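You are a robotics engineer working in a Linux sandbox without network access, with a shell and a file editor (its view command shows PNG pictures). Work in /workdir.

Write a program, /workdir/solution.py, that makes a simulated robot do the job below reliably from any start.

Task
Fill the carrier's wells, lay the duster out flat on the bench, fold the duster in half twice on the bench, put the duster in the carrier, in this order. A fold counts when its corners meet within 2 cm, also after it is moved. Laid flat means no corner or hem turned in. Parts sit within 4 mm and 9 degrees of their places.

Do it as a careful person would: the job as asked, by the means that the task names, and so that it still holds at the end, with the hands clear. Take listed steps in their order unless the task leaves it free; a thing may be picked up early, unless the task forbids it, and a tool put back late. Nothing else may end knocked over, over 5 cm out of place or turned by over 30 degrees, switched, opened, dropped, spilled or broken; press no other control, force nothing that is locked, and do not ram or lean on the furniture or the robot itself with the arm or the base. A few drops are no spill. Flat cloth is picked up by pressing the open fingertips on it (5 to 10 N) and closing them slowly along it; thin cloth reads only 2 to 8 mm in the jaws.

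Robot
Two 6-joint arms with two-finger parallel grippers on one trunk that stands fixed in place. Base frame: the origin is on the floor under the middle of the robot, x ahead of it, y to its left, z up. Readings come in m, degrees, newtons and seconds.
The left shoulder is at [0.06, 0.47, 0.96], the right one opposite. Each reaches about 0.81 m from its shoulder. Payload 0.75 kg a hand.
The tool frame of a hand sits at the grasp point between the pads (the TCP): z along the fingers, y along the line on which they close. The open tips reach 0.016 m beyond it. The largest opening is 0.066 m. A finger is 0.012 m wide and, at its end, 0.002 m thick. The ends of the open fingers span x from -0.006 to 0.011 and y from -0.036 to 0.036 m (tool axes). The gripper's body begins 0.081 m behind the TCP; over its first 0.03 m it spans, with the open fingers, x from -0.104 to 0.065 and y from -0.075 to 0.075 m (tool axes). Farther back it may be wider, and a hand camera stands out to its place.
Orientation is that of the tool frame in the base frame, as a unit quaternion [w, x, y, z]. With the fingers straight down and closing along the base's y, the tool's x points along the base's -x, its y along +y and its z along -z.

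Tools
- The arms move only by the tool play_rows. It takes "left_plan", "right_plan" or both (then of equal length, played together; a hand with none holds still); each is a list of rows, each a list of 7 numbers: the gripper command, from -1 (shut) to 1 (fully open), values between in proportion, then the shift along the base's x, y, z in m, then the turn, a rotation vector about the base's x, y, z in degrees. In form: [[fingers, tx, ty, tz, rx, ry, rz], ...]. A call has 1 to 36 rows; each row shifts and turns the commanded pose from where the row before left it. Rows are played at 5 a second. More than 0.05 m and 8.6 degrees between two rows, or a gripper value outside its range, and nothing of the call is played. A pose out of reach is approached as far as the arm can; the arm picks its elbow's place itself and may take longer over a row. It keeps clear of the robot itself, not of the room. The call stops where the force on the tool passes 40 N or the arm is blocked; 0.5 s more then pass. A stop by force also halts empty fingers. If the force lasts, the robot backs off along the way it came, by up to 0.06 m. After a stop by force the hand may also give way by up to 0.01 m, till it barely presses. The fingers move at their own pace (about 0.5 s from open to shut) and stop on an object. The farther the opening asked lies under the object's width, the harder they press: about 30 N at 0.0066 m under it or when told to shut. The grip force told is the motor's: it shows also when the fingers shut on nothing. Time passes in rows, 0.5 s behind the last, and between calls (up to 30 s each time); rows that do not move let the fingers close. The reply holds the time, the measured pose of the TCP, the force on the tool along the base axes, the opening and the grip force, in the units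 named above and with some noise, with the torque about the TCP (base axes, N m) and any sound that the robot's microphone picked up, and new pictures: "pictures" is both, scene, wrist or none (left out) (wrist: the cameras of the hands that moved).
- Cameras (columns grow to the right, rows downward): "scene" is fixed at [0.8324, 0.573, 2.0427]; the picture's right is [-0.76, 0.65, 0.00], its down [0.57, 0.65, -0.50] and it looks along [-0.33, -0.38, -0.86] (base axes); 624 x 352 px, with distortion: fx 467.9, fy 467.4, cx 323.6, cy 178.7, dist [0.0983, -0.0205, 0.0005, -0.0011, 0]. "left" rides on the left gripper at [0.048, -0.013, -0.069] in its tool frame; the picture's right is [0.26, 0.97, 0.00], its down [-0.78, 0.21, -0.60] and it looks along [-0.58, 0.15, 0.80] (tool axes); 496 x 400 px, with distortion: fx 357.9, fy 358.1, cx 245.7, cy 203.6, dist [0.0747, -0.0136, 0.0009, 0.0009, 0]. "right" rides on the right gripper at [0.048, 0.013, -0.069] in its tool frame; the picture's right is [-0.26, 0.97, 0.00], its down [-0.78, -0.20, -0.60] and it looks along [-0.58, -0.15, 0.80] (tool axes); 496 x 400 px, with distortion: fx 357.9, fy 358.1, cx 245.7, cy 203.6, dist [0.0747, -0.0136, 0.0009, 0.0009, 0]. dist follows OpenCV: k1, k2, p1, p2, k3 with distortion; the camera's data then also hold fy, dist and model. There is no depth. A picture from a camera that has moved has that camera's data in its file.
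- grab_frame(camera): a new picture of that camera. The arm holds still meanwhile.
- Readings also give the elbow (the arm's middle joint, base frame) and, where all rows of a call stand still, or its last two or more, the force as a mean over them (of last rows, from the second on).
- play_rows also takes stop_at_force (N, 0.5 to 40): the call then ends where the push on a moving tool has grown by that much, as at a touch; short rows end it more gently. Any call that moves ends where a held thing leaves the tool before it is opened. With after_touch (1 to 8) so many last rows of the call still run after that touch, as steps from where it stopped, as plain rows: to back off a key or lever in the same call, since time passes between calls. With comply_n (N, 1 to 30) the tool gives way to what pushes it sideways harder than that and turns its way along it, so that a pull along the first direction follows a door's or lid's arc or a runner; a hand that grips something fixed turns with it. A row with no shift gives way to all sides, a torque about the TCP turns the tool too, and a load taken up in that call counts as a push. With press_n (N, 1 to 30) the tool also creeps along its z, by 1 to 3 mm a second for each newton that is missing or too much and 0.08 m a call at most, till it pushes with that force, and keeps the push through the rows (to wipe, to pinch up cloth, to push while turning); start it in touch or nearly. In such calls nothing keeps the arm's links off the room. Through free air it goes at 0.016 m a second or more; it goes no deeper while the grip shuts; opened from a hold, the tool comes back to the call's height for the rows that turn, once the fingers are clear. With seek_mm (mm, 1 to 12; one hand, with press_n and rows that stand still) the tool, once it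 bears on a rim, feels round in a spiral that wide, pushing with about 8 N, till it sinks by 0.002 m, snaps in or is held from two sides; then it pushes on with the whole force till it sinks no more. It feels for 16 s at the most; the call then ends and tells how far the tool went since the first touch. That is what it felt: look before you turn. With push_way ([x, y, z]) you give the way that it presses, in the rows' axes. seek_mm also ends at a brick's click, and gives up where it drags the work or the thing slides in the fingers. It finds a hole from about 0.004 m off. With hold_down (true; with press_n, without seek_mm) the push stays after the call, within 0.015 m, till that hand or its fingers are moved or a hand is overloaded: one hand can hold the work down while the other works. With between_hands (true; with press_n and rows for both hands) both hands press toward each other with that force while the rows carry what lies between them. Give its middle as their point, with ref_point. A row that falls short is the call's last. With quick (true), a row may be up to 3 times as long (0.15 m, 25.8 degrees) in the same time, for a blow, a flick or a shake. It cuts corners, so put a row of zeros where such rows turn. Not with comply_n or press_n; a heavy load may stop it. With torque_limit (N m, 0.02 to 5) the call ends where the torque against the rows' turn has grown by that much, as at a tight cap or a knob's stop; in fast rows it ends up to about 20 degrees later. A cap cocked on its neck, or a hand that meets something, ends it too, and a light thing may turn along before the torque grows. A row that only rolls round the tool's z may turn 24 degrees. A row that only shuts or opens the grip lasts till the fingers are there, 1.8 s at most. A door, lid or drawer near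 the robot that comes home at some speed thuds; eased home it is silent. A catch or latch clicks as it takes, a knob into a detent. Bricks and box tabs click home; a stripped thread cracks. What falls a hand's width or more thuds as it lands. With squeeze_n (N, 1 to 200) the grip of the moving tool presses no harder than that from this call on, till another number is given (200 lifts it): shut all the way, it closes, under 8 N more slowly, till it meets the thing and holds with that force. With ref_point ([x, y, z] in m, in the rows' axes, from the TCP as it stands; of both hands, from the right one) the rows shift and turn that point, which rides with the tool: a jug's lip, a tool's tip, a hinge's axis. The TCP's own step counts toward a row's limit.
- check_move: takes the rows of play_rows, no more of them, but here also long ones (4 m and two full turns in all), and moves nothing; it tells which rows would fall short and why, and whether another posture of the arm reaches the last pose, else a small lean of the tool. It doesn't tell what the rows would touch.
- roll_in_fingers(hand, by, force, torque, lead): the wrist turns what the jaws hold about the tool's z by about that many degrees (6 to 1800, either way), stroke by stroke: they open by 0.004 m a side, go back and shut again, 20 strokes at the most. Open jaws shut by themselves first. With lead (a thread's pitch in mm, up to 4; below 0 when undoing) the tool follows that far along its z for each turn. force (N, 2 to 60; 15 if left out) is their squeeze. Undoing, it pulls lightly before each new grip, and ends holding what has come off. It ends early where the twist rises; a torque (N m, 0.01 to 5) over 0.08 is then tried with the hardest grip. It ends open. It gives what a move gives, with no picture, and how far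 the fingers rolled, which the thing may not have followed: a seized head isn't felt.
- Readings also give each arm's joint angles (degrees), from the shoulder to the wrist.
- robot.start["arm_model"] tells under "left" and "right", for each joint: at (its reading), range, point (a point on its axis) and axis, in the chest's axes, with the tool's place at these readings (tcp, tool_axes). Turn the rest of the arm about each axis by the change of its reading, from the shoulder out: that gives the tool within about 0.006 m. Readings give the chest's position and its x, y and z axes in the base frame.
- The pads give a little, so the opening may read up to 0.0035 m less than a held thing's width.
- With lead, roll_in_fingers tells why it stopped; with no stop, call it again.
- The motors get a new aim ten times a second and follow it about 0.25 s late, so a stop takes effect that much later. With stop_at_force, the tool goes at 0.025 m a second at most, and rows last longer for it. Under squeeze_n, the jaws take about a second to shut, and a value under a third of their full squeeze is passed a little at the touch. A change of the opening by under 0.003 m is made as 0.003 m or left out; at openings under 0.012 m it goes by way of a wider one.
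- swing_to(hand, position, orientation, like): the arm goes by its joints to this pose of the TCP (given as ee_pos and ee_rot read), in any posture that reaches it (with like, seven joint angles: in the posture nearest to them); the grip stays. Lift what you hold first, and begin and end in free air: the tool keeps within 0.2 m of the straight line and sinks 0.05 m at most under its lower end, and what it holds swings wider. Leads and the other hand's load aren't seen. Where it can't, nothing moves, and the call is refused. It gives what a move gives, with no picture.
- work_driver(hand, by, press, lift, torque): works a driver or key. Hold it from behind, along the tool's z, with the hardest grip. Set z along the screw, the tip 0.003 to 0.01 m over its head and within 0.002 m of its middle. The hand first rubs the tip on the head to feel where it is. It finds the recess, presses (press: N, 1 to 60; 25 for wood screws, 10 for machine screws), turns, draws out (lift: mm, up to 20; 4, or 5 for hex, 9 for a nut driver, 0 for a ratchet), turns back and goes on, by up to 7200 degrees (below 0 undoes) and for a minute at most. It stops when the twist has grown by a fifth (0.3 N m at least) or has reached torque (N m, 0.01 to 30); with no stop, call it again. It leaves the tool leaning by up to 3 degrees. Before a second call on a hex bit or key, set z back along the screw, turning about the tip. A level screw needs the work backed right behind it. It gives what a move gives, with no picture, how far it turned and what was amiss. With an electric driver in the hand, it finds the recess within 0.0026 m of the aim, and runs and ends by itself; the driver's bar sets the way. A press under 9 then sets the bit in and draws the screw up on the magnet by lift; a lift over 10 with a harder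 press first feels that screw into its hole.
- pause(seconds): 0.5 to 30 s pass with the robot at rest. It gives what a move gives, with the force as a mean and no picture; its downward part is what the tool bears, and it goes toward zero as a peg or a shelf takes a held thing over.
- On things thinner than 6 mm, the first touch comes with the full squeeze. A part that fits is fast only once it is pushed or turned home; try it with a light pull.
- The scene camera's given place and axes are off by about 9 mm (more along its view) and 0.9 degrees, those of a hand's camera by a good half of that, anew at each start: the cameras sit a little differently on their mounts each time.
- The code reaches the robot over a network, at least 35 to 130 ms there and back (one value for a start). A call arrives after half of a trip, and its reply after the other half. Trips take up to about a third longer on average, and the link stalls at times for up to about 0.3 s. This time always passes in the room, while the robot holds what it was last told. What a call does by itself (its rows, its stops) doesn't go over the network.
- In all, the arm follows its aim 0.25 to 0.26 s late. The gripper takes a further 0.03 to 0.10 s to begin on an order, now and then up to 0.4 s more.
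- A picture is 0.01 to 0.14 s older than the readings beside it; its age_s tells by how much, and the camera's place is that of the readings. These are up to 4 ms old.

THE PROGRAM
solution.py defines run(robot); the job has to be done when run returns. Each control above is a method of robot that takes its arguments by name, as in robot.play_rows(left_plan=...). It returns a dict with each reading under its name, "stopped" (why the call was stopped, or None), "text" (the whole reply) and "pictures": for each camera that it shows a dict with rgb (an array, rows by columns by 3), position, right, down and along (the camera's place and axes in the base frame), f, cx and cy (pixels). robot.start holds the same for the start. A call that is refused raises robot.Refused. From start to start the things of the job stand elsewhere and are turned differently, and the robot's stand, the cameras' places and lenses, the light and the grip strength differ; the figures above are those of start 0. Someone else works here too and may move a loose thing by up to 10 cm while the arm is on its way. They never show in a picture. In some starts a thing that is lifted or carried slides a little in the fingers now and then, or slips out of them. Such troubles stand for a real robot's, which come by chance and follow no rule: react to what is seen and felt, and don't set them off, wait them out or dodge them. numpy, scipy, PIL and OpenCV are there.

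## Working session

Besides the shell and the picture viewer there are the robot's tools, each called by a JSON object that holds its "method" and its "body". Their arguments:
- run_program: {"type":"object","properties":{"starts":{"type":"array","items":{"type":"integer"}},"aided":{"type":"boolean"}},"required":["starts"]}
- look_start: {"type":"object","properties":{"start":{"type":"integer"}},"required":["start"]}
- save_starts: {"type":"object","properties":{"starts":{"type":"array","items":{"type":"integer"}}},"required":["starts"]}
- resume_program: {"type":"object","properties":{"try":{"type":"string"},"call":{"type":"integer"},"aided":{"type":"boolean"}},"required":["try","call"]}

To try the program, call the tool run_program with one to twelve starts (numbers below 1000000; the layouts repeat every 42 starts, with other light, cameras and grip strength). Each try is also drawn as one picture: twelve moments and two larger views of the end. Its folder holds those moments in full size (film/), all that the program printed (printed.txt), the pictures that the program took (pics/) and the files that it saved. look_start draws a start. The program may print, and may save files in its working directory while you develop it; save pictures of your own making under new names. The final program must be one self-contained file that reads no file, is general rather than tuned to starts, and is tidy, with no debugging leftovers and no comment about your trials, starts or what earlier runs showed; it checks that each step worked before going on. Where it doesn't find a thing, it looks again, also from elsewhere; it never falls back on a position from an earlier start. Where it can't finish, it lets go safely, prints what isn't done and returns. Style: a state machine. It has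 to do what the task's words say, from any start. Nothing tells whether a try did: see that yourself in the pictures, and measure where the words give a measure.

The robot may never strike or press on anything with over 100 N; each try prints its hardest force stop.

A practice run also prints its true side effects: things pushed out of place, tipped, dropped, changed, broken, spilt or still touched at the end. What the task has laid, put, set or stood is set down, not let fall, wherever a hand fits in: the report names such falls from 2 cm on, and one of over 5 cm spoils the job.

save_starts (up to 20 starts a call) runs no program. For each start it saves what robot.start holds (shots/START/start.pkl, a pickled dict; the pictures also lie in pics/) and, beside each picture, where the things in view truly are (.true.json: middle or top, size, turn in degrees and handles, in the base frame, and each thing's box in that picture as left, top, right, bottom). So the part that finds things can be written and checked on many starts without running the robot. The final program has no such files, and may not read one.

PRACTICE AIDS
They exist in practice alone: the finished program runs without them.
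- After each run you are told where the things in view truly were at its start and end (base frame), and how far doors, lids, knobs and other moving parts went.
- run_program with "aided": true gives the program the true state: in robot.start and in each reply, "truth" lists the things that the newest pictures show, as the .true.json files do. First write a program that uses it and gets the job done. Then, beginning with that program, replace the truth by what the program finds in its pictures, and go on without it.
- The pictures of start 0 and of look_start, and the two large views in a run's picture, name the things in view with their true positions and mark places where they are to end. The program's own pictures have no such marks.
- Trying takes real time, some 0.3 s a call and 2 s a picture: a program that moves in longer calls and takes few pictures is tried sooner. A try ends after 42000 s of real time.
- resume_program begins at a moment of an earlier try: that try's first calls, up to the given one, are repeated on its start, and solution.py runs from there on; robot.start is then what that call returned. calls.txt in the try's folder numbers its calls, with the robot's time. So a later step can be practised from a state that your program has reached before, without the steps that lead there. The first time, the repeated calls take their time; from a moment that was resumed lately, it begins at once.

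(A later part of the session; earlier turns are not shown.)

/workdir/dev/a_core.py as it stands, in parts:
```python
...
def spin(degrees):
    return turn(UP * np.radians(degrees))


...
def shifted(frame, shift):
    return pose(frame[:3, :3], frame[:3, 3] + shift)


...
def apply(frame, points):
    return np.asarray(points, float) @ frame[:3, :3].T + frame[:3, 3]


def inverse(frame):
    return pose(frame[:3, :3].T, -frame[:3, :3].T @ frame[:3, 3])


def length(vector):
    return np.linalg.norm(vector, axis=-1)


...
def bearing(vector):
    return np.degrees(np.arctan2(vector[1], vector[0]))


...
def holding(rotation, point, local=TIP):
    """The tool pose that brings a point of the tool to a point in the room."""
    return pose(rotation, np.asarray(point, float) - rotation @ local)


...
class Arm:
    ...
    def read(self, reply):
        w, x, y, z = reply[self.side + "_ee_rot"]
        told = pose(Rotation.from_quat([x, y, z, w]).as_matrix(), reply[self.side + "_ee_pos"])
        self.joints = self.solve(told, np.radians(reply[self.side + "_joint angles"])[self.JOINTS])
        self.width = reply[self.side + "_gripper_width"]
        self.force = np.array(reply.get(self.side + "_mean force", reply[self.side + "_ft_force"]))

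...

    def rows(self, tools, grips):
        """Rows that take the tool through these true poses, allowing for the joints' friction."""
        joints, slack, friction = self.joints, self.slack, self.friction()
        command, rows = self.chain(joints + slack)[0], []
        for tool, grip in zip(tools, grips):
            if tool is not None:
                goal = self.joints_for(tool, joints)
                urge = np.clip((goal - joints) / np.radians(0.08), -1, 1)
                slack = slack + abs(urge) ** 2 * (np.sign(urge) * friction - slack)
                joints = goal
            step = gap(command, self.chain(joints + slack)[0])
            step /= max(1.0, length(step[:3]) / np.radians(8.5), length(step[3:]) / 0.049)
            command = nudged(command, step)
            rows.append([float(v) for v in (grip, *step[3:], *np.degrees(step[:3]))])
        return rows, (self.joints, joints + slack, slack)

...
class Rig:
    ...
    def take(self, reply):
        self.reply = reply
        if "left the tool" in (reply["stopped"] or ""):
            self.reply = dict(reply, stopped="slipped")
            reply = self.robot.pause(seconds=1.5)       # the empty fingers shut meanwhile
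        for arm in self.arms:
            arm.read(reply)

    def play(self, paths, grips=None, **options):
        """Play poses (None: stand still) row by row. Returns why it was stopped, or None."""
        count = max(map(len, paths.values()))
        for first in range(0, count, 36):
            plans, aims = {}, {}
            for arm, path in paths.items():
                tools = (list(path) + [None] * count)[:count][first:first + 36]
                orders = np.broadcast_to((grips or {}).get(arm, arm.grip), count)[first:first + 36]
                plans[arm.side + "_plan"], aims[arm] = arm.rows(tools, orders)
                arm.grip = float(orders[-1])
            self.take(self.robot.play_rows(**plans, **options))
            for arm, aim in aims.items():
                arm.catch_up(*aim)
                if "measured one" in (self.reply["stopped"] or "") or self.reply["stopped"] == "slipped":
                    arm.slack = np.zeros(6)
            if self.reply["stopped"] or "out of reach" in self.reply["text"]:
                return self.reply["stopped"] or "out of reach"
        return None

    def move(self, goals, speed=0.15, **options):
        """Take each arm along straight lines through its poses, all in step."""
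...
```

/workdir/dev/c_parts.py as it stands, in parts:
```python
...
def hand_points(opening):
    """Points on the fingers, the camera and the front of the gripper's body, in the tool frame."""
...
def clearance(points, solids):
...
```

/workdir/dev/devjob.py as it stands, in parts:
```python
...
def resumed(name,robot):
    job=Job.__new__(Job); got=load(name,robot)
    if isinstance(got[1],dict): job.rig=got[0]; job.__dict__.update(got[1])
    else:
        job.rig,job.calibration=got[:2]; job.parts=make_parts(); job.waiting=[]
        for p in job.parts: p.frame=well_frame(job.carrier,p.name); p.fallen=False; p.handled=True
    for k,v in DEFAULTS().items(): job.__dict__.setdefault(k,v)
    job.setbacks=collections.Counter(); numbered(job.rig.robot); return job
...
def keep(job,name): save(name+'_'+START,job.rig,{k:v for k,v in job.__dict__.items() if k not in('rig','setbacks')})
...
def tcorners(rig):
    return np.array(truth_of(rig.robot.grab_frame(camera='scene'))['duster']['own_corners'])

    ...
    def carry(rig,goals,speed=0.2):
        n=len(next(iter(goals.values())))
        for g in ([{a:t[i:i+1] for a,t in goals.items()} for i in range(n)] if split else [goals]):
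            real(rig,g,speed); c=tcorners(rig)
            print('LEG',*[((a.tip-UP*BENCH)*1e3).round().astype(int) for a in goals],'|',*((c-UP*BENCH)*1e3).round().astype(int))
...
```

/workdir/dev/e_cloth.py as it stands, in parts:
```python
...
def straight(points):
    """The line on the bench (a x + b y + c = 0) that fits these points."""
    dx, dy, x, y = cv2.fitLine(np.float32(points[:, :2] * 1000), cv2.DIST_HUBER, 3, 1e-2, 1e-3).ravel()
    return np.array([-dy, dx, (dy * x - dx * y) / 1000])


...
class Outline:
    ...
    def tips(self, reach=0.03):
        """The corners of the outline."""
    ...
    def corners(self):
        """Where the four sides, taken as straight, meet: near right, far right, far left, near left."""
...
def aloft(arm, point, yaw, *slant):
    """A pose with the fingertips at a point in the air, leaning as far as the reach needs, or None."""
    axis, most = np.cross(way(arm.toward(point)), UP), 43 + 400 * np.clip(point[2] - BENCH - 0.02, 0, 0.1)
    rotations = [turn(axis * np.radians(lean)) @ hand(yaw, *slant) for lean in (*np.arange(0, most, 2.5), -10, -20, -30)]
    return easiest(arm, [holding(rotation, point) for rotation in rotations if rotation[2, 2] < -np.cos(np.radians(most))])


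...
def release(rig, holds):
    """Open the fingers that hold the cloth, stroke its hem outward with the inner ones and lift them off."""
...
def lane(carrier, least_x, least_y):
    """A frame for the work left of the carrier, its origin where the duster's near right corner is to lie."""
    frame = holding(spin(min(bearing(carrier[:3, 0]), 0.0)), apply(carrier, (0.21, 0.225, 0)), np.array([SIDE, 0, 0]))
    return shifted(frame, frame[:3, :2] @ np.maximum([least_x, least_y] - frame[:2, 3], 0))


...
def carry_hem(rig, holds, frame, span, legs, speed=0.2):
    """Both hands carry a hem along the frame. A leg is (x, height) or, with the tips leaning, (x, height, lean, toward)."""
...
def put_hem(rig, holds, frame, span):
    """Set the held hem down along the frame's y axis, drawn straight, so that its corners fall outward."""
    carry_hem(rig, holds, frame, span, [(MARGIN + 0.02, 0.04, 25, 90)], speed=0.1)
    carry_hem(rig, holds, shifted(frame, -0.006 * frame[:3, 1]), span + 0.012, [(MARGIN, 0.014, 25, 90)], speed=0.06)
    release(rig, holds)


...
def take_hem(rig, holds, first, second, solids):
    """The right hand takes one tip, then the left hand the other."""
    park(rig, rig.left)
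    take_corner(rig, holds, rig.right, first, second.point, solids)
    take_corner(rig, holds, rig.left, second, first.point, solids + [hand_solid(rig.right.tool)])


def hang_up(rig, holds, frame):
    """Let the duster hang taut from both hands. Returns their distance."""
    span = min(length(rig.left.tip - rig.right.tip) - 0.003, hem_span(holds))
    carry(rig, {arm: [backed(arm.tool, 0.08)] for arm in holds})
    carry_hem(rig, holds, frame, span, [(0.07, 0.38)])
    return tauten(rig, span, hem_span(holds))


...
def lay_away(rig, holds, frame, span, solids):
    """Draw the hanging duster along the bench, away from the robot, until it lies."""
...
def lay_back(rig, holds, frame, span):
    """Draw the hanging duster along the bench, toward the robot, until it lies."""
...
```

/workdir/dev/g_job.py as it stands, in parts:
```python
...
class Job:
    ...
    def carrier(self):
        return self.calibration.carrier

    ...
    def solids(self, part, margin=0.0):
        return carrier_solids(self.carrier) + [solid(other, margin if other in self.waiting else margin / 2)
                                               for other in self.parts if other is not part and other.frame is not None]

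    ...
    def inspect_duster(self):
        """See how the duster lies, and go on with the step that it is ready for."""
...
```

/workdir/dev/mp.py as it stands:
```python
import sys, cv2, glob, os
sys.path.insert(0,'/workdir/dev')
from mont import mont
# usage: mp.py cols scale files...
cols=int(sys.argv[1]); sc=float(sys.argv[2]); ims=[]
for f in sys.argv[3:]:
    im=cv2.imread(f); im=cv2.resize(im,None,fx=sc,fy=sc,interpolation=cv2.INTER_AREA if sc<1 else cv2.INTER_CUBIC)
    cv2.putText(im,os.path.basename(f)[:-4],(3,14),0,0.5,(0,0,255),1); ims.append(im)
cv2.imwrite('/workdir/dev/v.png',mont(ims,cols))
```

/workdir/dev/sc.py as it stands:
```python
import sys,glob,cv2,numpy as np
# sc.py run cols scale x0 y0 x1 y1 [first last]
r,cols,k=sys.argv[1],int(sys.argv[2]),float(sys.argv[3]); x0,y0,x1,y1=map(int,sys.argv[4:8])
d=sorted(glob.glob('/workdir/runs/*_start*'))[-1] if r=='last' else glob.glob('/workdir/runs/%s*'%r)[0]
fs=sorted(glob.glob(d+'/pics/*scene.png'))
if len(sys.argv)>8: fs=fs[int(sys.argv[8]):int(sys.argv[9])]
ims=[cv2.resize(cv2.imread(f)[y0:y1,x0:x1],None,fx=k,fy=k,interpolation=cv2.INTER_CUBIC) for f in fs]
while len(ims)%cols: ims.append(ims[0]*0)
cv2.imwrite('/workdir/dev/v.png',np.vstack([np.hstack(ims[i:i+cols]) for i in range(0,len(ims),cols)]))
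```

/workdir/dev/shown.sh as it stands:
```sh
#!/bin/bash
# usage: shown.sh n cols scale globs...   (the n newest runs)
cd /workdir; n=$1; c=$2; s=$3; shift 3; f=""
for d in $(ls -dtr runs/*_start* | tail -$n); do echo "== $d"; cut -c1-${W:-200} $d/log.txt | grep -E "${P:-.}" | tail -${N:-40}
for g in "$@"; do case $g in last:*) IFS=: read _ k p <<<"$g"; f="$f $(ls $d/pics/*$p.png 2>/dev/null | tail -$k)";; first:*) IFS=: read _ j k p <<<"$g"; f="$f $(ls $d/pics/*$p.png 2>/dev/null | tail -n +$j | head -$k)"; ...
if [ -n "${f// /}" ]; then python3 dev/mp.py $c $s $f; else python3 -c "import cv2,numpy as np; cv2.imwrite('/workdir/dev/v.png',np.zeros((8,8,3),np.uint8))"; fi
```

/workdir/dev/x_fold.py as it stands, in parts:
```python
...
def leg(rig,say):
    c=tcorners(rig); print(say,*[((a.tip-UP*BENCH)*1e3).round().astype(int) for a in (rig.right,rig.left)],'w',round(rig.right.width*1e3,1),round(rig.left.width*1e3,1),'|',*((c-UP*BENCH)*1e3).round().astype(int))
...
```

View /workdir/dev/v.png

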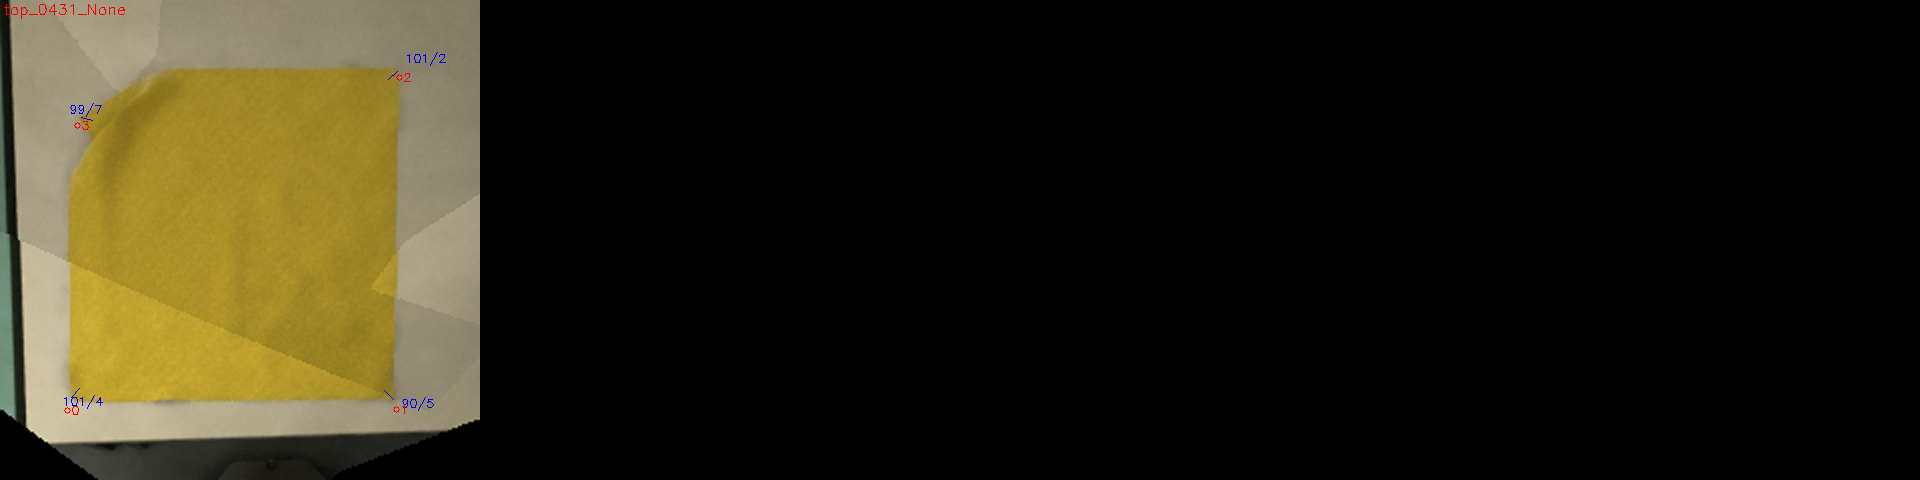

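```bash
cd /workdir && cat > solution.py <<'E'
import sys; sys.path.insert(0,'/workdir/dev')
from x_fold import *
@guarded
def run(robot):
    job=resumed('cyc3_13',robot); rig=job.rig; o=job.outline; q=o.corners(); holds=job.holds
    a,b=[min(o.tips(),key=lambda t:length(t.point-q[i])) for i in (0,3)]
    frame=lane(job.carrier,0.26,0.045); take_hem(rig,job.holds,a,b,job.solids(None)); span=hang_up(rig,job.holds,frame); leg(rig,'hang'); keep(job,'hung')
    carry_hem(rig,holds,frame,span,[(0.3,0.38)]); leg(rig,'far'); leg(rig,'far'); leg(rig,'far'); leg(rig,'far'); robot.pause(seconds=3); leg(rig,'far')
    for d in (0.012,0.024):
        carry_hem(rig,holds,frame,span+d,[(0.3,0.38)]); robot.pause(seconds=2); leg(rig,'wider'); print(rig.left.force,rig.right.force)
    for l,t in ((40,180),(40,0),(40,90)):
        carry_hem(rig,holds,frame,span+0.012,[(0.1,0.38,l,t)]); robot.pause(seconds=2); leg(rig,'lean%d'%t)
E
```

```text
(no output)
```

{"method": "resume_program", "body": {"try": "075_start13", "call": 398, "aided": true}}

```text
start 13: the program ran to its end; ended at 717 s after 42 calls; force stops 0; side effects: hc cloth is still touched; picture: runs/097_start13/film.png
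truly, at the start (base frame, m): screen spray middle [0.601, -0.429, 0.796], turned -87.0 degrees; contact cleaner middle [0.593, -0.299, 0.791], turned -87.0 degrees; dusting brush middle [0.585, -0.174, 0.784], turned -87.0 degrees; heat paste middle [0.605, -0.494, 0.767], turned -87.0 degrees; solder dispenser middle [0.597, -0.364, 0.775], turned -87.0 degrees; fuse pack middle [0.589, -0.234, 0.77], turned -87.0 degrees; duster middle [0.482, 0.097, 0.761], its own corners [[0.456, 0.102, 0.741], [0.404, 0.032, 0.761], [0.609, 0.074, 0.741], [0.515, 0.204, 0.742]], 24% lying open; bench top [0.582, -0.272, 0.74], turned -88.0 degrees; carrier top [0.395, -0.292, 0.744], turned -88.0 degrees; house-call carrier middle [0.397, -0.357, 0.757], turned -88.0 degrees; long steel tray middle [0.595, -0.334, 0.746], turned -87.0 degrees
truly, at the end (base frame, m): screen spray middle [0.473, -0.434, 0.796], turned -135.0 degrees; contact cleaner middle [0.475, -0.498, 0.791], turned -103.0 degrees; dusting brush middle [0.404, -0.436, 0.784], turned -144.0 degrees; heat paste middle [0.407, -0.499, 0.767], turned 175.0 degrees; solder dispenser middle [0.335, -0.439, 0.775], turned -95.0 degrees; fuse pack middle [0.336, -0.502, 0.77], turned -88.0 degrees; duster middle [0.386, 0.225, 0.968], its own corners [[0.373, 0.36, 1.122], [0.369, 0.068, 1.128], [0.328, 0.077, 0.807], [0.393, 0.398, 0.819]], 19% lying open; bench top [0.582, -0.272, 0.74], turned -88.0 degrees; carrier top [0.396, -0.292, 0.744], turned -88.0 degrees; blue lead middle [0.421, 0.507, 0.743]; white lead middle [0.419, 0.562, 0.743]; blue plug middle [0.552, 0.513, 0.746], turned -88.0 degrees
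418 CHECKPOINT hung_13 try 097_start13 call 418
```

```bash
cd /workdir && P='^[0-9]+ +([^c ]|c[^a])' W=185 N=60 dev/shown.sh 1 4 1; python3 dev/sc.py 11 4 1.6 150 60 450 330
```

```text
== runs/097_start13
407    PINCH r t=672 tip [ 0.277 -0.052  0.764] lean 3 str 0.76 F [ 1.4  0.  -3.7] w 1.8  
415    PINCH l t=685 tip [0.27  0.224 0.766] lean 3 str 0.52 F [-0.1  0.3 -3.2] w 1.9  
418 hang [352  84 373] [353 345 378] w 1.8 1.9 | [344 344 384] [334  82 383] [351  77  63] [347 402  95]
418 CHECKPOINT hung_13 418
420 far [583  82 356] [581 345 369] w 1.8 1.9 | [575 341 373] [561  78 359] [572  86  50] [594 403  90]
421 far [583  82 356] [581 345 369] w 1.8 1.9 | [575 341 373] [561  78 359] [555  86  51] [581 405  91]
422 far [583  82 356] [581 345 369] w 1.8 1.9 | [575 341 373] [561  78 359] [529  90  55] [567 407  91]
423 far [583  82 356] [581 345 369] w 1.8 1.9 | [575 341 373] [561  78 359] [513  91  59] [558 407  92]
424 far [583  82 356] [581 345 369] w 1.8 1.9 | [575 341 373] [561  78 359] [545  87  53] [574 405  91]
426 wider [573  80 389] [577 357 380] w 1.8 1.9 | [570 353 384] [551  76 391] [531  73  86] [554 393  99]
426 [ 6.6 -1.3  2.8] [7.8 8.2 2.1]
428 wider [584  78 371] [578 371 377] w 1.8 1.9 | [571 368 382] [562  73 374] [550  87  67] [577 413  96]
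428 [-2.7  0.  -0.4] [-5.3 -5.8 -1.7]
430 lean180 [375  78 385] [376 358 390] w 1.8 1.9 | [367 357 396] [362  69 389] [331  85  75] [386 404  99]
432 lean0 [373  86 377] [375 358 380] w 1.8 1.9 | [367 356 385] [349  86 383] [324  88  74] [368 409 102]
434 lean90 [384  74 379] [382 362 377] w 1.8 1.8 | [373 360 382] [369  68 388] [327  77  67] [393 398  79]Traceback (most recent call last):
  File "/workdir/dev/sc.py", line 4, in <module>
    d=sorted(glob.glob('/workdir/runs/*_start*'))[-1] if r=='last' else glob.glob('/workdir/runs/%s*'%r)[0]
                                                                        ~~~~~~~~~~~~~~~~~~~~~~~~~~~~~~~~^^^
IndexError: list index out of range
```

View /workdir/dev/v.png

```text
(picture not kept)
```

```bash
cd /workdir && cat dev/sc.py; python3 dev/sc.py last 5 1.5 200 40 450 300
```

```text
import sys,glob,cv2,numpy as np
# sc.py run cols scale x0 y0 x1 y1 [first last]
r,cols,k=sys.argv[1],int(sys.argv[2]),float(sys.argv[3]); x0,y0,x1,y1=map(int,sys.argv[4:8])
d=sorted(glob.glob('/workdir/runs/*_start*'))[-1] if r=='last' else glob.glob('/workdir/runs/%s*'%r)[0]
fs=sorted(glob.glob(d+'/pics/*scene.png'))
if len(sys.argv)>8: fs=fs[int(sys.argv[8]):int(sys.argv[9])]
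ims=[cv2.resize(cv2.imread(f)[y0:y1,x0:x1],None,fx=k,fy=k,interpolation=cv2.INTER_CUBIC) for f in fs]
while len(ims)%cols: ims.append(ims[0]*0)
cv2.imwrite('/workdir/dev/v.png',np.vstack([np.hstack(ims[i:i+cols]) for i in range(0,len(ims),cols)]))
```

View /workdir/dev/v.png

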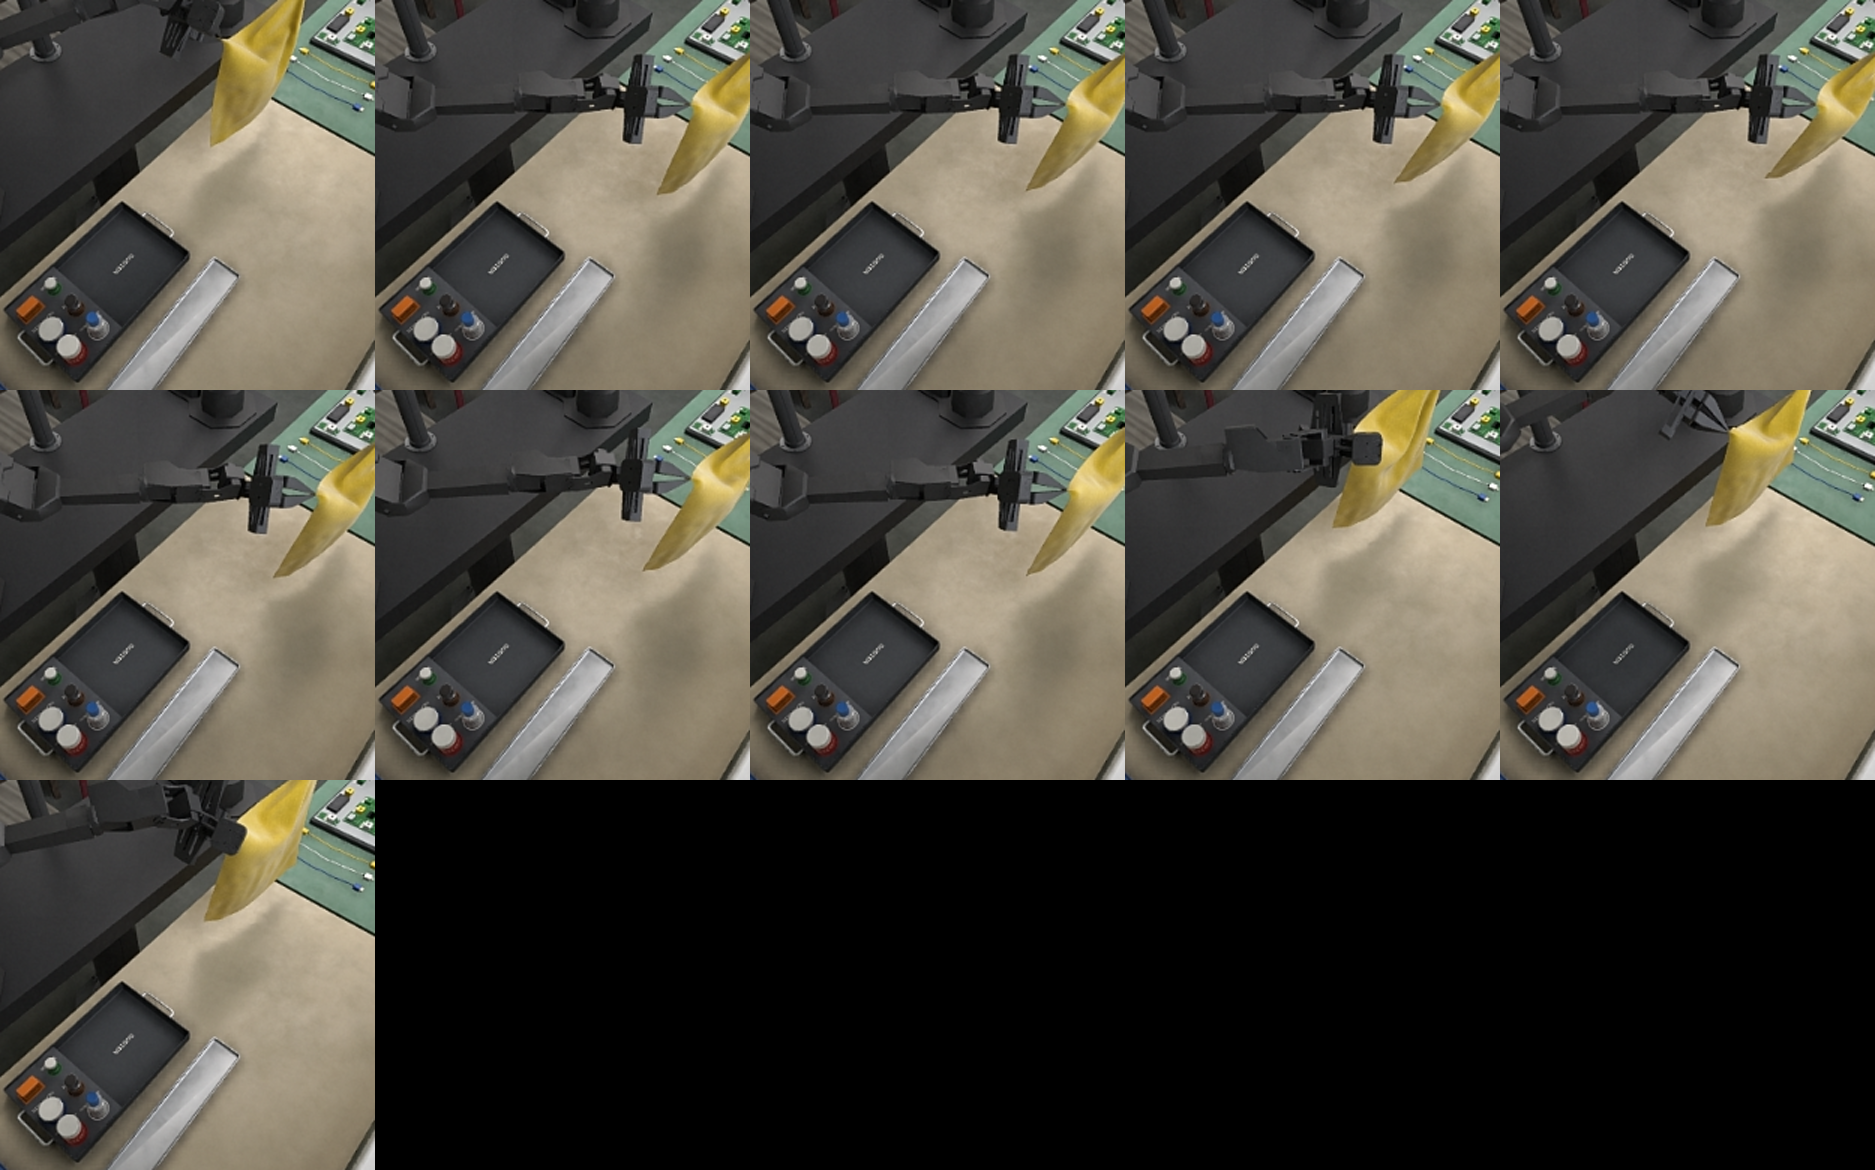

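```bash
cd /workdir && python3 - <<'E'
s=open('dev/a_core.py').read()
s=s.replace("def rows(self, tools, grips):","def rows(self, tools, grips, quick=False):")
s=s.replace("step /= max(1.0, length(step[:3]) / np.radians(8.5), length(step[3:]) / 0.049)","step /= max(1.0, max(length(step[:3]) / np.radians(8.5), length(step[3:]) / 0.049) / (3 if quick else 1))")
s=s.replace("arm.rows(tools, orders)","arm.rows(tools, orders, \"quick\" in options)")
open('dev/a_core.py','w').write(s)
E
cat > dev/x_swing.py <<'E'
from x_fold import *
def poses(rig,holds,frame,span,legs):
    return {arm:[aloft(arm,apply(frame,(x,y+holds[rig.right].inset,z)),bearing(frame[:3,0])+s*90-holds[arm].hem) for x,z in legs] for arm,y,s in ((rig.right,0,1),(rig.left,span,-1))}
def lleg(rig,frame,say):
    I=inverse(frame); c=apply(I,tcorners(rig)+(0.009,-0.002,0)); print(say,'t%.1f'%rig.reply['time'],*[(apply(I,a.tip)*1e3).round().astype(int) for a in (rig.right,rig.left)],'w',round(rig.right.width*1e3,1),round(rig.left.width*1e3,1),'|',*(c[2:]*1e3).round().astype(int))
E
cat > solution.py <<'E'
import sys; sys.path.insert(0,'/workdir/dev')
from x_swing import *
@guarded
def run(robot):
    job=resumed('hung_13',robot); rig=job.rig; holds=job.holds; frame=lane(job.carrier,0.26,0.045); span=0.285
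    for legs in ([(0.14,0.37),(0.19,0.365),(0.24,0.36),(0.29,0.35),(0.27,0.30),(0.23,0.25),(0.19,0.19),(0.16,0.13)],
                 [(0.05,0.37),(0.13,0.365),(0.21,0.36),(0.29,0.34),(0.27,0.27),(0.23,0.2),(0.19,0.15),(0.16,0.13)],
                 [(0.05,0.37),(0.17,0.365),(0.29,0.35),(0.27,0.27),(0.23,0.19),(0.19,0.15),(0.16,0.13)],
                 [(0.05,0.37),(0.17,0.365),(0.29,0.33),(0.24,0.22),(0.19,0.15),(0.16,0.13)]):
        carry_hem(rig,holds,frame,span,legs[:1]); rig.take(robot.pause(seconds=3)); lleg(rig,frame,'hang')
        rig.play(poses(rig,holds,frame,span,legs[1:]),quick=True); lleg(rig,frame,' swung')
        carry_hem(rig,holds,frame,span,[(0.09,0.09),(0.02,0.03)]); lleg(rig,frame,'  laid')
        carry_hem(rig,holds,frame,span,[(0.15,0.25),(0.17,0.37)])
E
```

```text
(no output)
```

{"method": "resume_program", "body": {"try": "097_start13", "call": 418, "aided": true}}

```text
start 13: the program ran to its end; ended at 736 s after 32 calls; force stops 0; side effects: hc cloth is still touched; picture: runs/098_start13/film.png
truly, at the start (base frame, m): screen spray middle [0.601, -0.429, 0.796], turned -87.0 degrees; contact cleaner middle [0.593, -0.299, 0.791], turned -87.0 degrees; dusting brush middle [0.585, -0.174, 0.784], turned -87.0 degrees; heat paste middle [0.605, -0.494, 0.767], turned -87.0 degrees; solder dispenser middle [0.597, -0.364, 0.775], turned -87.0 degrees; fuse pack middle [0.589, -0.234, 0.77], turned -87.0 degrees; duster middle [0.482, 0.097, 0.761], its own corners [[0.456, 0.102, 0.741], [0.404, 0.032, 0.761], [0.609, 0.074, 0.741], [0.515, 0.204, 0.742]], 24% lying open; bench top [0.582, -0.272, 0.74], turned -88.0 degrees; carrier top [0.395, -0.292, 0.744], turned -88.0 degrees; house-call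 carrier middle [0.397, -0.357, 0.757], turned -88.0 degrees; long steel tray middle [0.595, -0.334, 0.746], turned -87.0 degrees
truly, at the end (base frame, m): screen spray middle [0.473, -0.434, 0.796], turned -135.0 degrees; contact cleaner middle [0.475, -0.498, 0.791], turned -103.0 degrees; dusting brush middle [0.404, -0.436, 0.784], turned -144.0 degrees; heat paste middle [0.407, -0.499, 0.767], turned 175.0 degrees; solder dispenser middle [0.335, -0.439, 0.775], turned -95.0 degrees; fuse pack middle [0.336, -0.502, 0.77], turned -88.0 degrees; duster middle [0.466, 0.228, 0.957], its own corners [[0.445, 0.358, 1.11], [0.431, 0.082, 1.111], [0.447, 0.073, 0.798], [0.458, 0.402, 0.821]], 18% lying open; bench top [0.582, -0.272, 0.74], turned -88.0 degrees; carrier top [0.396, -0.292, 0.744], turned -88.0 degrees; blue lead middle [0.421, 0.507, 0.743]; blue plug middle [0.552, 0.513, 0.746], turned -88.0 degrees; white lead middle [0.419, 0.562, 0.743]; blue plug middle [0.29, 0.505, 0.746], turned -88.0 degrees; white plug middle [0.553, 0.568, 0.746], turned -88.0 degrees
```

```bash
cd /workdir && P='^[0-9]+ +([^c ]|c[^a])' W=185 N=60 dev/shown.sh 1 4 1; python3 dev/sc.py last 6 1.3 290 60 530 290
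```

```text
== runs/098_start13
420 hang t692.7 [143  34 351] [143 318 361] w 1.8 1.9 | [107  44  44] [168 364  75]
422  swung t694.9 [151  35 124] [154 315 133] w 1.8 1.9 | [352   3   1] [336 333   1]
424   laid t696.7 [16 33 36] [ 20 322  37] w 1.8 1.9 | [333   9   1] [332 341   1]
427 hang t704.8 [ 46  37 365] [ 49 317 376] w 1.8 1.9 | [ 6 50 59] [ 65 367  92]
429  swung t707.0 [155  29 131] [152 320 123] w 1.8 1.9 | [300  10   1] [339 337   1]
431   laid t708.8 [20 31 31] [ 23 319  36] w 1.8 1.9 | [271  11   1] [302 345   1]
434 hang t716.9 [ 46  36 374] [ 47 321 374] w 1.8 1.9 | [28 30 65] [ 37 356  93]
436  swung t719.0 [163  25 132] [156 319 130] w 1.8 1.9 | [310  10   1] [332 339   1]
438   laid t721.0 [15 34 31] [ 19 316  34] w 1.8 1.9 | [295   8   1] [298 344   1]
441 hang t729.4 [ 44  35 374] [ 52 319 376] w 1.8 1.9 | [-2 42 71] [ 46 361  96]
443  swung t731.5 [158  36 125] [154 323 121] w 1.8 1.9 | [220  16   3] [229 350   8]
445   laid t733.3 [21 25 35] [ 22 321  38] w 1.8 1.9 | [162   7   3] [167 339   1]
```

View /workdir/dev/v.png

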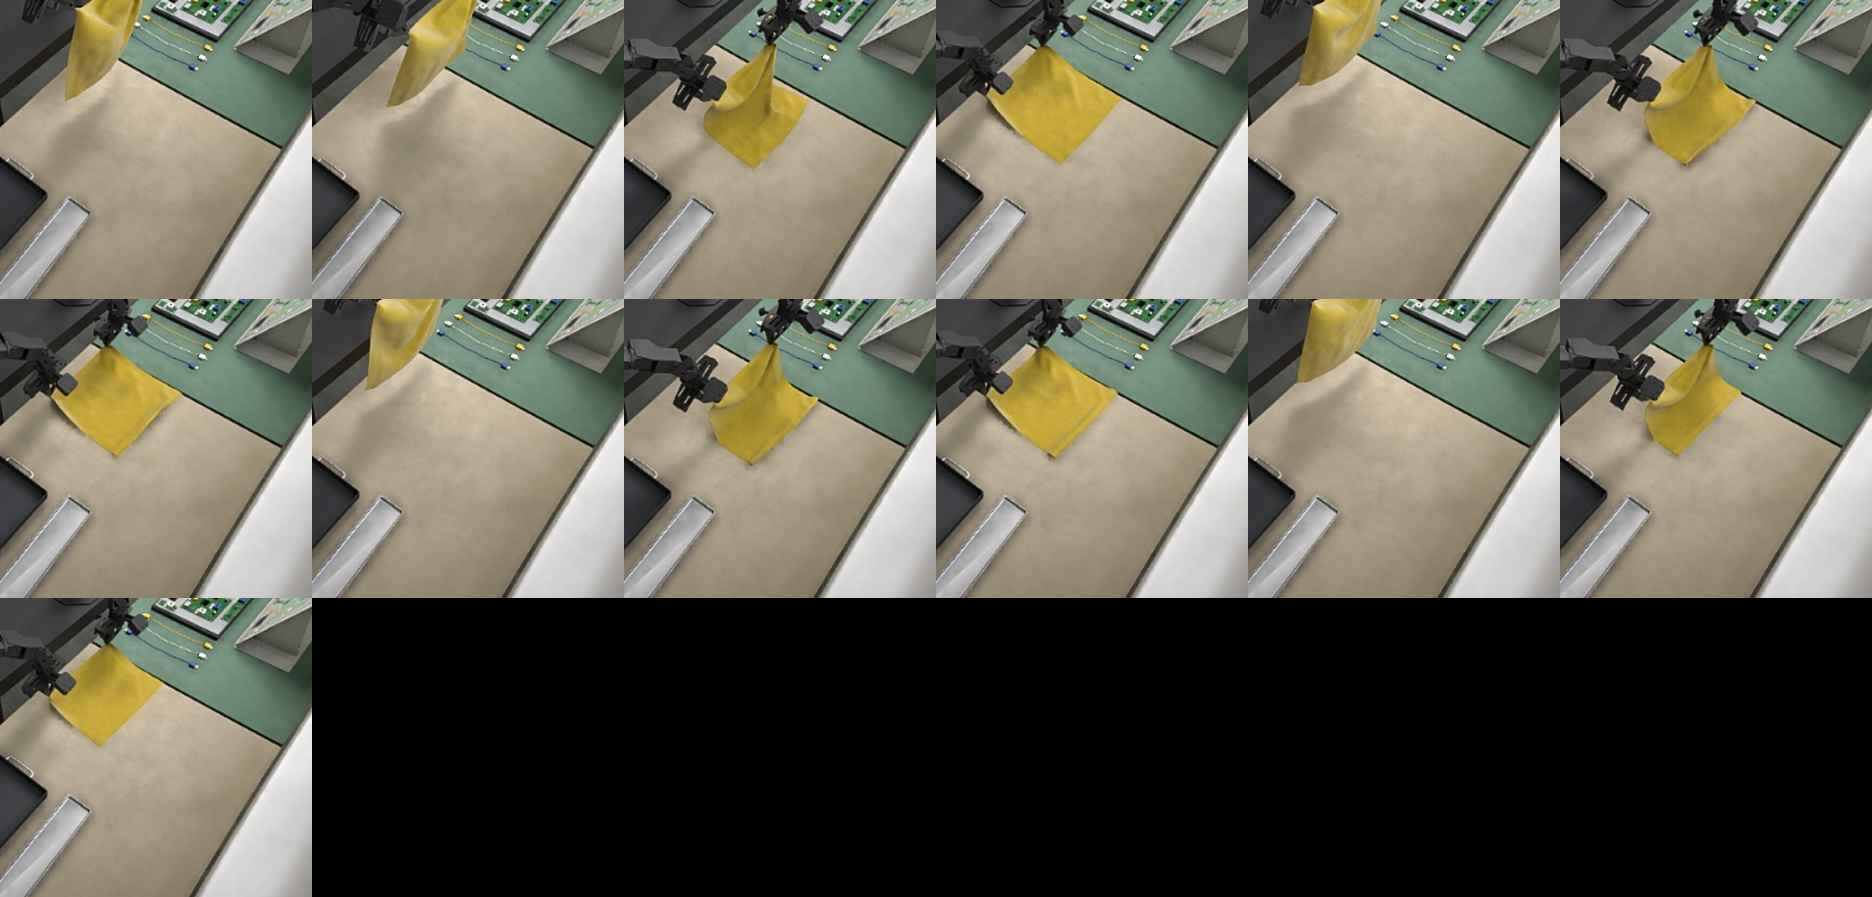

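```bash
cd /workdir && cat > solution.py <<'E'
import sys; sys.path.insert(0,'/workdir/dev')
from x_swing import *
@guarded
def run(robot):
    job=resumed('hung_13',robot); rig=job.rig; holds=job.holds; frame=lane(job.carrier,0.26,0.045); span=0.285
    for step,n,zs in ((0.05,3,(0.33,0.26,0.2)),(0.065,3,(0.31,0.24,0.18)),(0.065,3,(0.34,0.25,0.18)),(0.08,3,(0.31,0.22,0.16)),(0.08,3,(0.34,0.24,0.16)),(0.08,3,(0.36,0.27,0.18)),(0.11,2,(0.34,0.23,0.15)),(0.11,3,(0.33,0.21,0.14))):
        legs=[(0.29-step*k,0.365) for k in range(n,-1,-1)]+list(zip((0.29,0.265,0.22),zs))+[(0.2,0.14)]
        carry_hem(rig,holds,frame,span,legs[:1]); rig.take(robot.pause(seconds=3)); print(step,n,zs)
        rig.play(poses(rig,holds,frame,span,legs[1:]),quick=True); lleg(rig,frame,' swung')
        carry_hem(rig,holds,frame,span,[(0.09,0.09),(0.02,0.03)]); lleg(rig,frame,'  laid')
        carry_hem(rig,holds,frame,span,[(0.15,0.25),(0.17,0.37)])
E
```

```text
(no output)
```

{"method": "resume_program", "body": {"try": "097_start13", "call": 418, "aided": true}}

```text
start 13: the program ran to its end; ended at 787 s after 56 calls; force stops 0; side effects: hc cloth is still touched; picture: runs/099_start13/film.png
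truly, at the start (base frame, m): screen spray middle [0.601, -0.429, 0.796], turned -87.0 degrees; contact cleaner middle [0.593, -0.299, 0.791], turned -87.0 degrees; dusting brush middle [0.585, -0.174, 0.784], turned -87.0 degrees; heat paste middle [0.605, -0.494, 0.767], turned -87.0 degrees; solder dispenser middle [0.597, -0.364, 0.775], turned -87.0 degrees; fuse pack middle [0.589, -0.234, 0.77], turned -87.0 degrees; duster middle [0.482, 0.097, 0.761], its own corners [[0.456, 0.102, 0.741], [0.404, 0.032, 0.761], [0.609, 0.074, 0.741], [0.515, 0.204, 0.742]], 24% lying open; bench top [0.582, -0.272, 0.74], turned -88.0 degrees; carrier top [0.395, -0.292, 0.744], turned -88.0 degrees; house-call carrier middle [0.397, -0.357, 0.757], turned -88.0 degrees; long steel tray middle [0.595, -0.334, 0.746], turned -87.0 degrees
truly, at the end (base frame, m): screen spray middle [0.473, -0.434, 0.796], turned -135.0 degrees; contact cleaner middle [0.475, -0.498, 0.791], turned -103.0 degrees; dusting brush middle [0.404, -0.436, 0.784], turned -144.0 degrees; heat paste middle [0.407, -0.499, 0.767], turned 175.0 degrees; solder dispenser middle [0.335, -0.439, 0.775], turned -95.0 degrees; fuse pack middle [0.336, -0.502, 0.77], turned -88.0 degrees; duster middle [0.469, 0.229, 0.961], its own corners [[0.447, 0.364, 1.111], [0.435, 0.079, 1.116], [0.471, 0.071, 0.799], [0.442, 0.4, 0.823]], 17% lying open; bench top [0.582, -0.272, 0.74], turned -88.0 degrees; carrier top [0.396, -0.292, 0.744], turned -88.0 degrees; blue lead middle [0.421, 0.507, 0.743]; blue plug middle [0.552, 0.513, 0.746], turned -88.0 degrees; white lead middle [0.419, 0.562, 0.743]; white plug middle [0.553, 0.568, 0.746], turned -88.0 degrees
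```

```bash
cd /workdir && P='^[0-9]+ +([^c ]|c[^a])' W=185 N=60 dev/shown.sh 1 4 1
```

```text
== runs/099_start13
419 0.05 3 (0.33, 0.26, 0.2)
421  swung t694.9 [189  32 123] [193 314 140] w 1.8 1.9 | [314  40   1] [369 348   1]
423   laid t696.9 [18 35 39] [ 17 323  37] w 1.8 1.9 | [334  16   1] [327 349   1]
425 0.065 3 (0.31, 0.24, 0.18)
427  swung t707.2 [193  30 133] [191 320 134] w 1.8 1.9 | [352  13   1] [369 342   1]
429   laid t709.2 [19 32 34] [ 24 319  40] w 1.8 1.9 | [337  10   1] [334 345   1]
431 0.065 3 (0.34, 0.25, 0.18)
433  swung t719.2 [200  28 139] [197 318 142] w 1.8 1.9 | [393  13   1] [393 345   1]
435   laid t721.4 [17 33 31] [ 18 317  32] w 1.8 1.9 | [334  11   1] [330 347   1]
437 0.08 3 (0.31, 0.22, 0.16)
439  swung t731.8 [205  34 137] [193 321 132] w 1.8 1.9 | [363  23   1] [381 349   1]
441   laid t734.0 [13 25 32] [ 23 320  40] w 1.8 1.9 | [320  -3   1] [332 331   1]
443 0.08 3 (0.34, 0.24, 0.16)
445  swung t744.3 [201  30 141] [197 316 135] w 1.8 1.9 | [403   6   1] [408 339   1]
447   laid t746.3 [15 30 30] [ 17 319  33] w 1.8 1.9 | [326   4   1] [330 339   1]
449 0.08 3 (0.36, 0.27, 0.18)
451  swung t756.5 [197  30 134] [196 319 133] w 1.8 1.9 | [391  13   1] [393 344   1]
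453   laid t758.8 [17 30 32] [ 17 325  35] w 1.6 1.9 | [321   7   1] [330 340   1]
455 0.11 2 (0.34, 0.23, 0.15)
457  swung t769.0 [196  31 136] [199 322 137] w 1.8 1.9 | [417  13   1] [411 342   1]
459   laid t771.0 [19 34 41] [ 20 318  32] w 1.6 1.9 | [330   3   1] [334 338   1]
461 0.11 3 (0.33, 0.21, 0.14)
463  swung t781.7 [200  32 129] [191 323 132] w 1.8 1.9 | [428  20   1] [413 350   1]
465   laid t783.7 [19 33 36] [ 16 318  34] w 1.6 1.9 | [334  12   1] [329 347   1]
```

```bash
cd /workdir && cat > dev/ed.py <<'E'
class F:
    def __init__(s,name): s.p='/workdir/dev/'+name+'.py'; s.s=open(s.p).read()
    def __enter__(s): return s
    def __exit__(s,e,*a):
        if e is None: open(s.p,'w').write(s.s)
    def sub(s,a,b,new):
        i=s.s.index(a); j=len(s.s) if b is None else s.s.index(b,i+1); s.s=s.s[:i]+new+s.s[j:]
    def rep(s,a,b,n=1):
        assert s.s.count(a)==n,(a,s.s.count(a)); s.s=s.s.replace(a,b)
E
cd dev; python3 - <<'E'
from ed import F
with F('e_cloth') as f:
    f.sub('def carry_hem','def put_hem','''def hem_poses(rig, holds, frame, span, legs):
    """Poses of the hands that carry a hem along the frame. A leg is (x, height) or (x, height, lean, toward)."""
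    goals, apart = {}, np.clip(400 * (0.26 - span), 0, 35)      # on a short hem the hands lean away from each other
    for arm, y, side in ((rig.right, 0.0, 1), (rig.left, span, -1)):
        ahead, goals[arm] = bearing(frame[:3, 0]), []
        for x, z, lean, toward in ((*leg, apart, 90)[:4] for leg in legs):
            goals[arm].append(aloft(arm, apply(frame, (x, y + holds[rig.right].inset, z)),
                                    ahead + side * 90 - holds[arm].hem, lean, ahead + side * toward))
    return goals


def carry_hem(rig, holds, frame, span, legs, speed=0.2):
    carry(rig, hem_poses(rig, holds, frame, span, legs), speed)


''')
    f.rep('''def carry(rig, goals, speed=0.2):
    """Take the hands that hold the duster through their poses, and make sure that it came along."""''','''def carry(rig, goals, speed=0.2):
    """Take the hands that hold the duster through their poses (with no speed, one a row), and see that it came along."""''')
    f.rep('''    rig.move(goals, speed)
''','''    if speed is None:
        rig.play(goals, quick=True)
    else:
        rig.move(goals, speed)
''')
    f.sub('def lay_away','# ---------------------------------------------------------------- folding','''def lay_away(rig, holds, frame, span, solids):
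    """Lower the held hem as far away as the right hand reaches, and let go."""
    ends = itertools.product(np.arange(0.32, 0.15, -0.01), np.arange(0.015, 0.05, 0.01))
    for reach, height in sorted(ends, key=lambda end: end[1] - 0.5 * end[0]):
        last = hem_poses(rig, holds, frame, span, [(reach, height)])[rig.right][0]
        if last is not None and clearance(apply(last, hand_points(GAPE)), solids) > 0.003:
            break
    print('   release at %.3f %.3f' % (reach, height))  # DEV
    carry_hem(rig, holds, frame, span, [(reach - 0.02, 0.09), (reach, height)], speed=0.15)
    release(rig, holds)


def swing_out(rig, holds, frame, span):
    """Swing the hanging duster out, so that its far hem lands beyond the hands' reach, and draw it straight."""
    for reach in np.arange(0.31, 0.15, -0.01):
        if hem_poses(rig, holds, frame, span, [(reach + 0.005, 0.365)])[rig.right][0] is not None:
            break
    print('   reach %.3f' % reach)  # DEV
    legs = [(reach - short, height) for short, height in
            ((0.27, 0.365), (0.18, 0.365), (0.09, 0.365), (0, 0.365), (0, 0.345), (0.025, 0.245), (0.07, 0.16), (0.09, 0.14))]
    carry_hem(rig, holds, frame, span, legs[:1])
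    rig.take(rig.robot.pause(seconds=2.0))
    carry_hem(rig, holds, frame, span, legs[1:], speed=None)
    carry_hem(rig, holds, frame, span, [(0.09, 0.085)], speed=0.12)
    put_hem(rig, holds, frame, span)


''')
    f.sub('def dip','def lay_away','''def draw_over_edge(rig, holds, frame, span, carrier):
    """Lower the hanging duster before the bench and draw it over the edge, till its lower hem lies at the frame's origin."""
    before = apply(inverse(frame) @ carrier, [(-0.185, 0.25, 0), (-0.185, 0.55, 0)])[:, 0].min()
    carry_hem(rig, holds, frame, span, [(before, 0.38), (before, 0.3)])
    carry_hem(rig, holds, frame, span, [(-0.02, 0.28), (0.09, 0.23), (0.17, 0.175)], speed=0.15)
    carry_hem(rig, holds, frame, span, [(0.2, 0.16)], speed=0.06)


''')
    f.rep('''    dip(rig, holds, frame, span, carrier)
    carry_hem(rig, holds, frame, span, [(-0.02, 0.28), (0.09, 0.23), (0.17, 0.175)], speed=0.15)
    carry_hem(rig, holds, frame, span, [(0.2, 0.16)], speed=0.06)
''','''    draw_over_edge(rig, holds, frame, span, carrier)
''')
    f.rep("0.024 + 0.01 * (inward @ along)","0.024 + 0.004 * (inward @ along)")
    f.sub('def lane','def choose_tips','''def lane(carrier, least_x):
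    """A frame for the work left of the carrier, its origin where the duster's near right corner is to lie."""
    frame = holding(spin(min(bearing(carrier[:3, 0]), 0.0)), apply(carrier, (0.215, 0.225, 0)), np.array([SIDE, 0, 0]))
    return shifted(frame, frame[:3, :2] @ np.maximum([least_x, -0.01] - frame[:2, 3], 0))


''')
with F('g_job') as f:
    f.rep("lane(self.carrier, 0.3, 0.0)","lane(self.carrier, 0.3)")
    f.rep("lay_back(rig, holds, lane(self.carrier, 0.26, 0.0)","swing_out(rig, holds, lane(self.carrier, 0.275)")
    f.rep("lane(carrier, 0.26, 0.0)","lane(carrier, 0.275)")
    f.rep("lay_back(rig, self","swing_out(rig, self"); f.rep("dip(rig","draw_over_edge(rig")
E
cd ..; cat > solution.py <<'E'
import sys; sys.path.insert(0,'/workdir/dev')
from devjob import *
@guarded
def run(robot):
    job=resumed('cyc3_13',robot); rig=job.rig; o=job.outline; q=o.corners()
    a,b=[min(o.tips(),key=lambda t:length(t.point-q[i])) for i in (0,3)]
    frame=lane(job.carrier,0.275); take_hem(rig,job.holds,a,b,job.solids(None)); span=hang_up(rig,job.holds,frame); swing_out(rig,job.holds,frame,span)
    job.expected=apply(frame,(SIDE/2,SIDE/2,0)); st=job.inspect_duster()
    for k in range(3):
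        if job.folds==k: st=st()
E
```

```text
(no output)
```

{"method": "resume_program", "body": {"try": "075_start13", "call": 398, "aided": true}}

```text
start 13: the program ran to its end; ended at 768 s after 64 calls; force stops 0; side effects: none; picture: runs/100_start13/film.png
truly, at the start (base frame, m): screen spray middle [0.601, -0.429, 0.796], turned -87.0 degrees; contact cleaner middle [0.593, -0.299, 0.791], turned -87.0 degrees; dusting brush middle [0.585, -0.174, 0.784], turned -87.0 degrees; heat paste middle [0.605, -0.494, 0.767], turned -87.0 degrees; solder dispenser middle [0.597, -0.364, 0.775], turned -87.0 degrees; fuse pack middle [0.589, -0.234, 0.77], turned -87.0 degrees; duster middle [0.482, 0.097, 0.761], its own corners [[0.456, 0.102, 0.741], [0.404, 0.032, 0.761], [0.609, 0.074, 0.741], [0.515, 0.204, 0.742]], 24% lying open; bench top [0.582, -0.272, 0.74], turned -88.0 degrees; carrier top [0.395, -0.292, 0.744], turned -88.0 degrees; house-call carrier middle [0.397, -0.357, 0.757], turned -88.0 degrees; long steel tray middle [0.595, -0.334, 0.746], turned -87.0 degrees
truly, at the end (base frame, m): screen spray middle [0.473, -0.434, 0.796], turned -135.0 degrees; contact cleaner middle [0.475, -0.498, 0.791], turned -103.0 degrees; dusting brush middle [0.404, -0.436, 0.784], turned -144.0 degrees; heat paste middle [0.407, -0.499, 0.767], turned 175.0 degrees; solder dispenser middle [0.335, -0.439, 0.775], turned -95.0 degrees; fuse pack middle [0.336, -0.502, 0.77], turned -88.0 degrees; duster middle [0.358, 0.143, 0.742], its own corners [[0.281, 0.311, 0.746], [0.276, -0.022, 0.747], [0.271, -0.019, 0.741], [0.284, 0.313, 0.741]], 51% lying open; bench top [0.582, -0.272, 0.74], turned -88.0 degrees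; carrier top [0.396, -0.292, 0.744], turned -88.0 degrees; blue plug middle [0.29, 0.505, 0.746], turned -88.0 degrees; blue lead middle [0.421, 0.507, 0.743]; white plug middle [0.285, 0.56, 0.746], turned -88.0 degrees; white lead middle [0.419, 0.562, 0.743]; yellow lead middle [0.417, 0.618, 0.743]; blue plug middle [0.552, 0.513, 0.746], turned -88.0 degrees; white plug middle [0.553, 0.568, 0.746], turned -88.0 degrees
```

```bash
cd /workdir && P='^[0-9]+ +([^c ]|c[^a])' W=185 N=60 dev/shown.sh 1 4 1 'top_*.png' 'near_*hem.png'
```

```text
== runs/100_start13
407    PINCH r t=672 tip [ 0.277 -0.053  0.764] lean 3 str 0.76 F [ 0.7 -0.1 -3.2] w 1.9  
415    PINCH l t=685 tip [0.269 0.226 0.766] lean 3 str 0.52 F [-0.3  0.3 -3.1] w 1.8  
417    reach 0.310
433    SHAPE area 0.1094 sides [330. 337. 334. 323.] corners [-2. -5. -5. -6.] strays [-3. -3. -3. -4.] [3. 3. 4. 2.] at [ 0.2788 -0.0037]
433    TRUE open 0.99 top 0.749 pairs(01 12 23 30 02 13) [325. 333. 336. 330. 470. 467.] z [5. 8. 1. 1.]
433 STATE folds 0 t=717
442    PINCH r t=734 tip [0.292 0.02  0.764] lean 3 str 0.88 F [-0.7 -0.3 -2.7] w 1.8  
450    PINCH l t=746 tip [0.283 0.293 0.764] lean 3 str 0.46 F [-0.2  0.8 -3.4] w 1.9  
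456    CORNER right -0.009499999999999953 -0.0034999999999999615
457    CORNER left -0.0024999999999999467 0.011500000000000066
```

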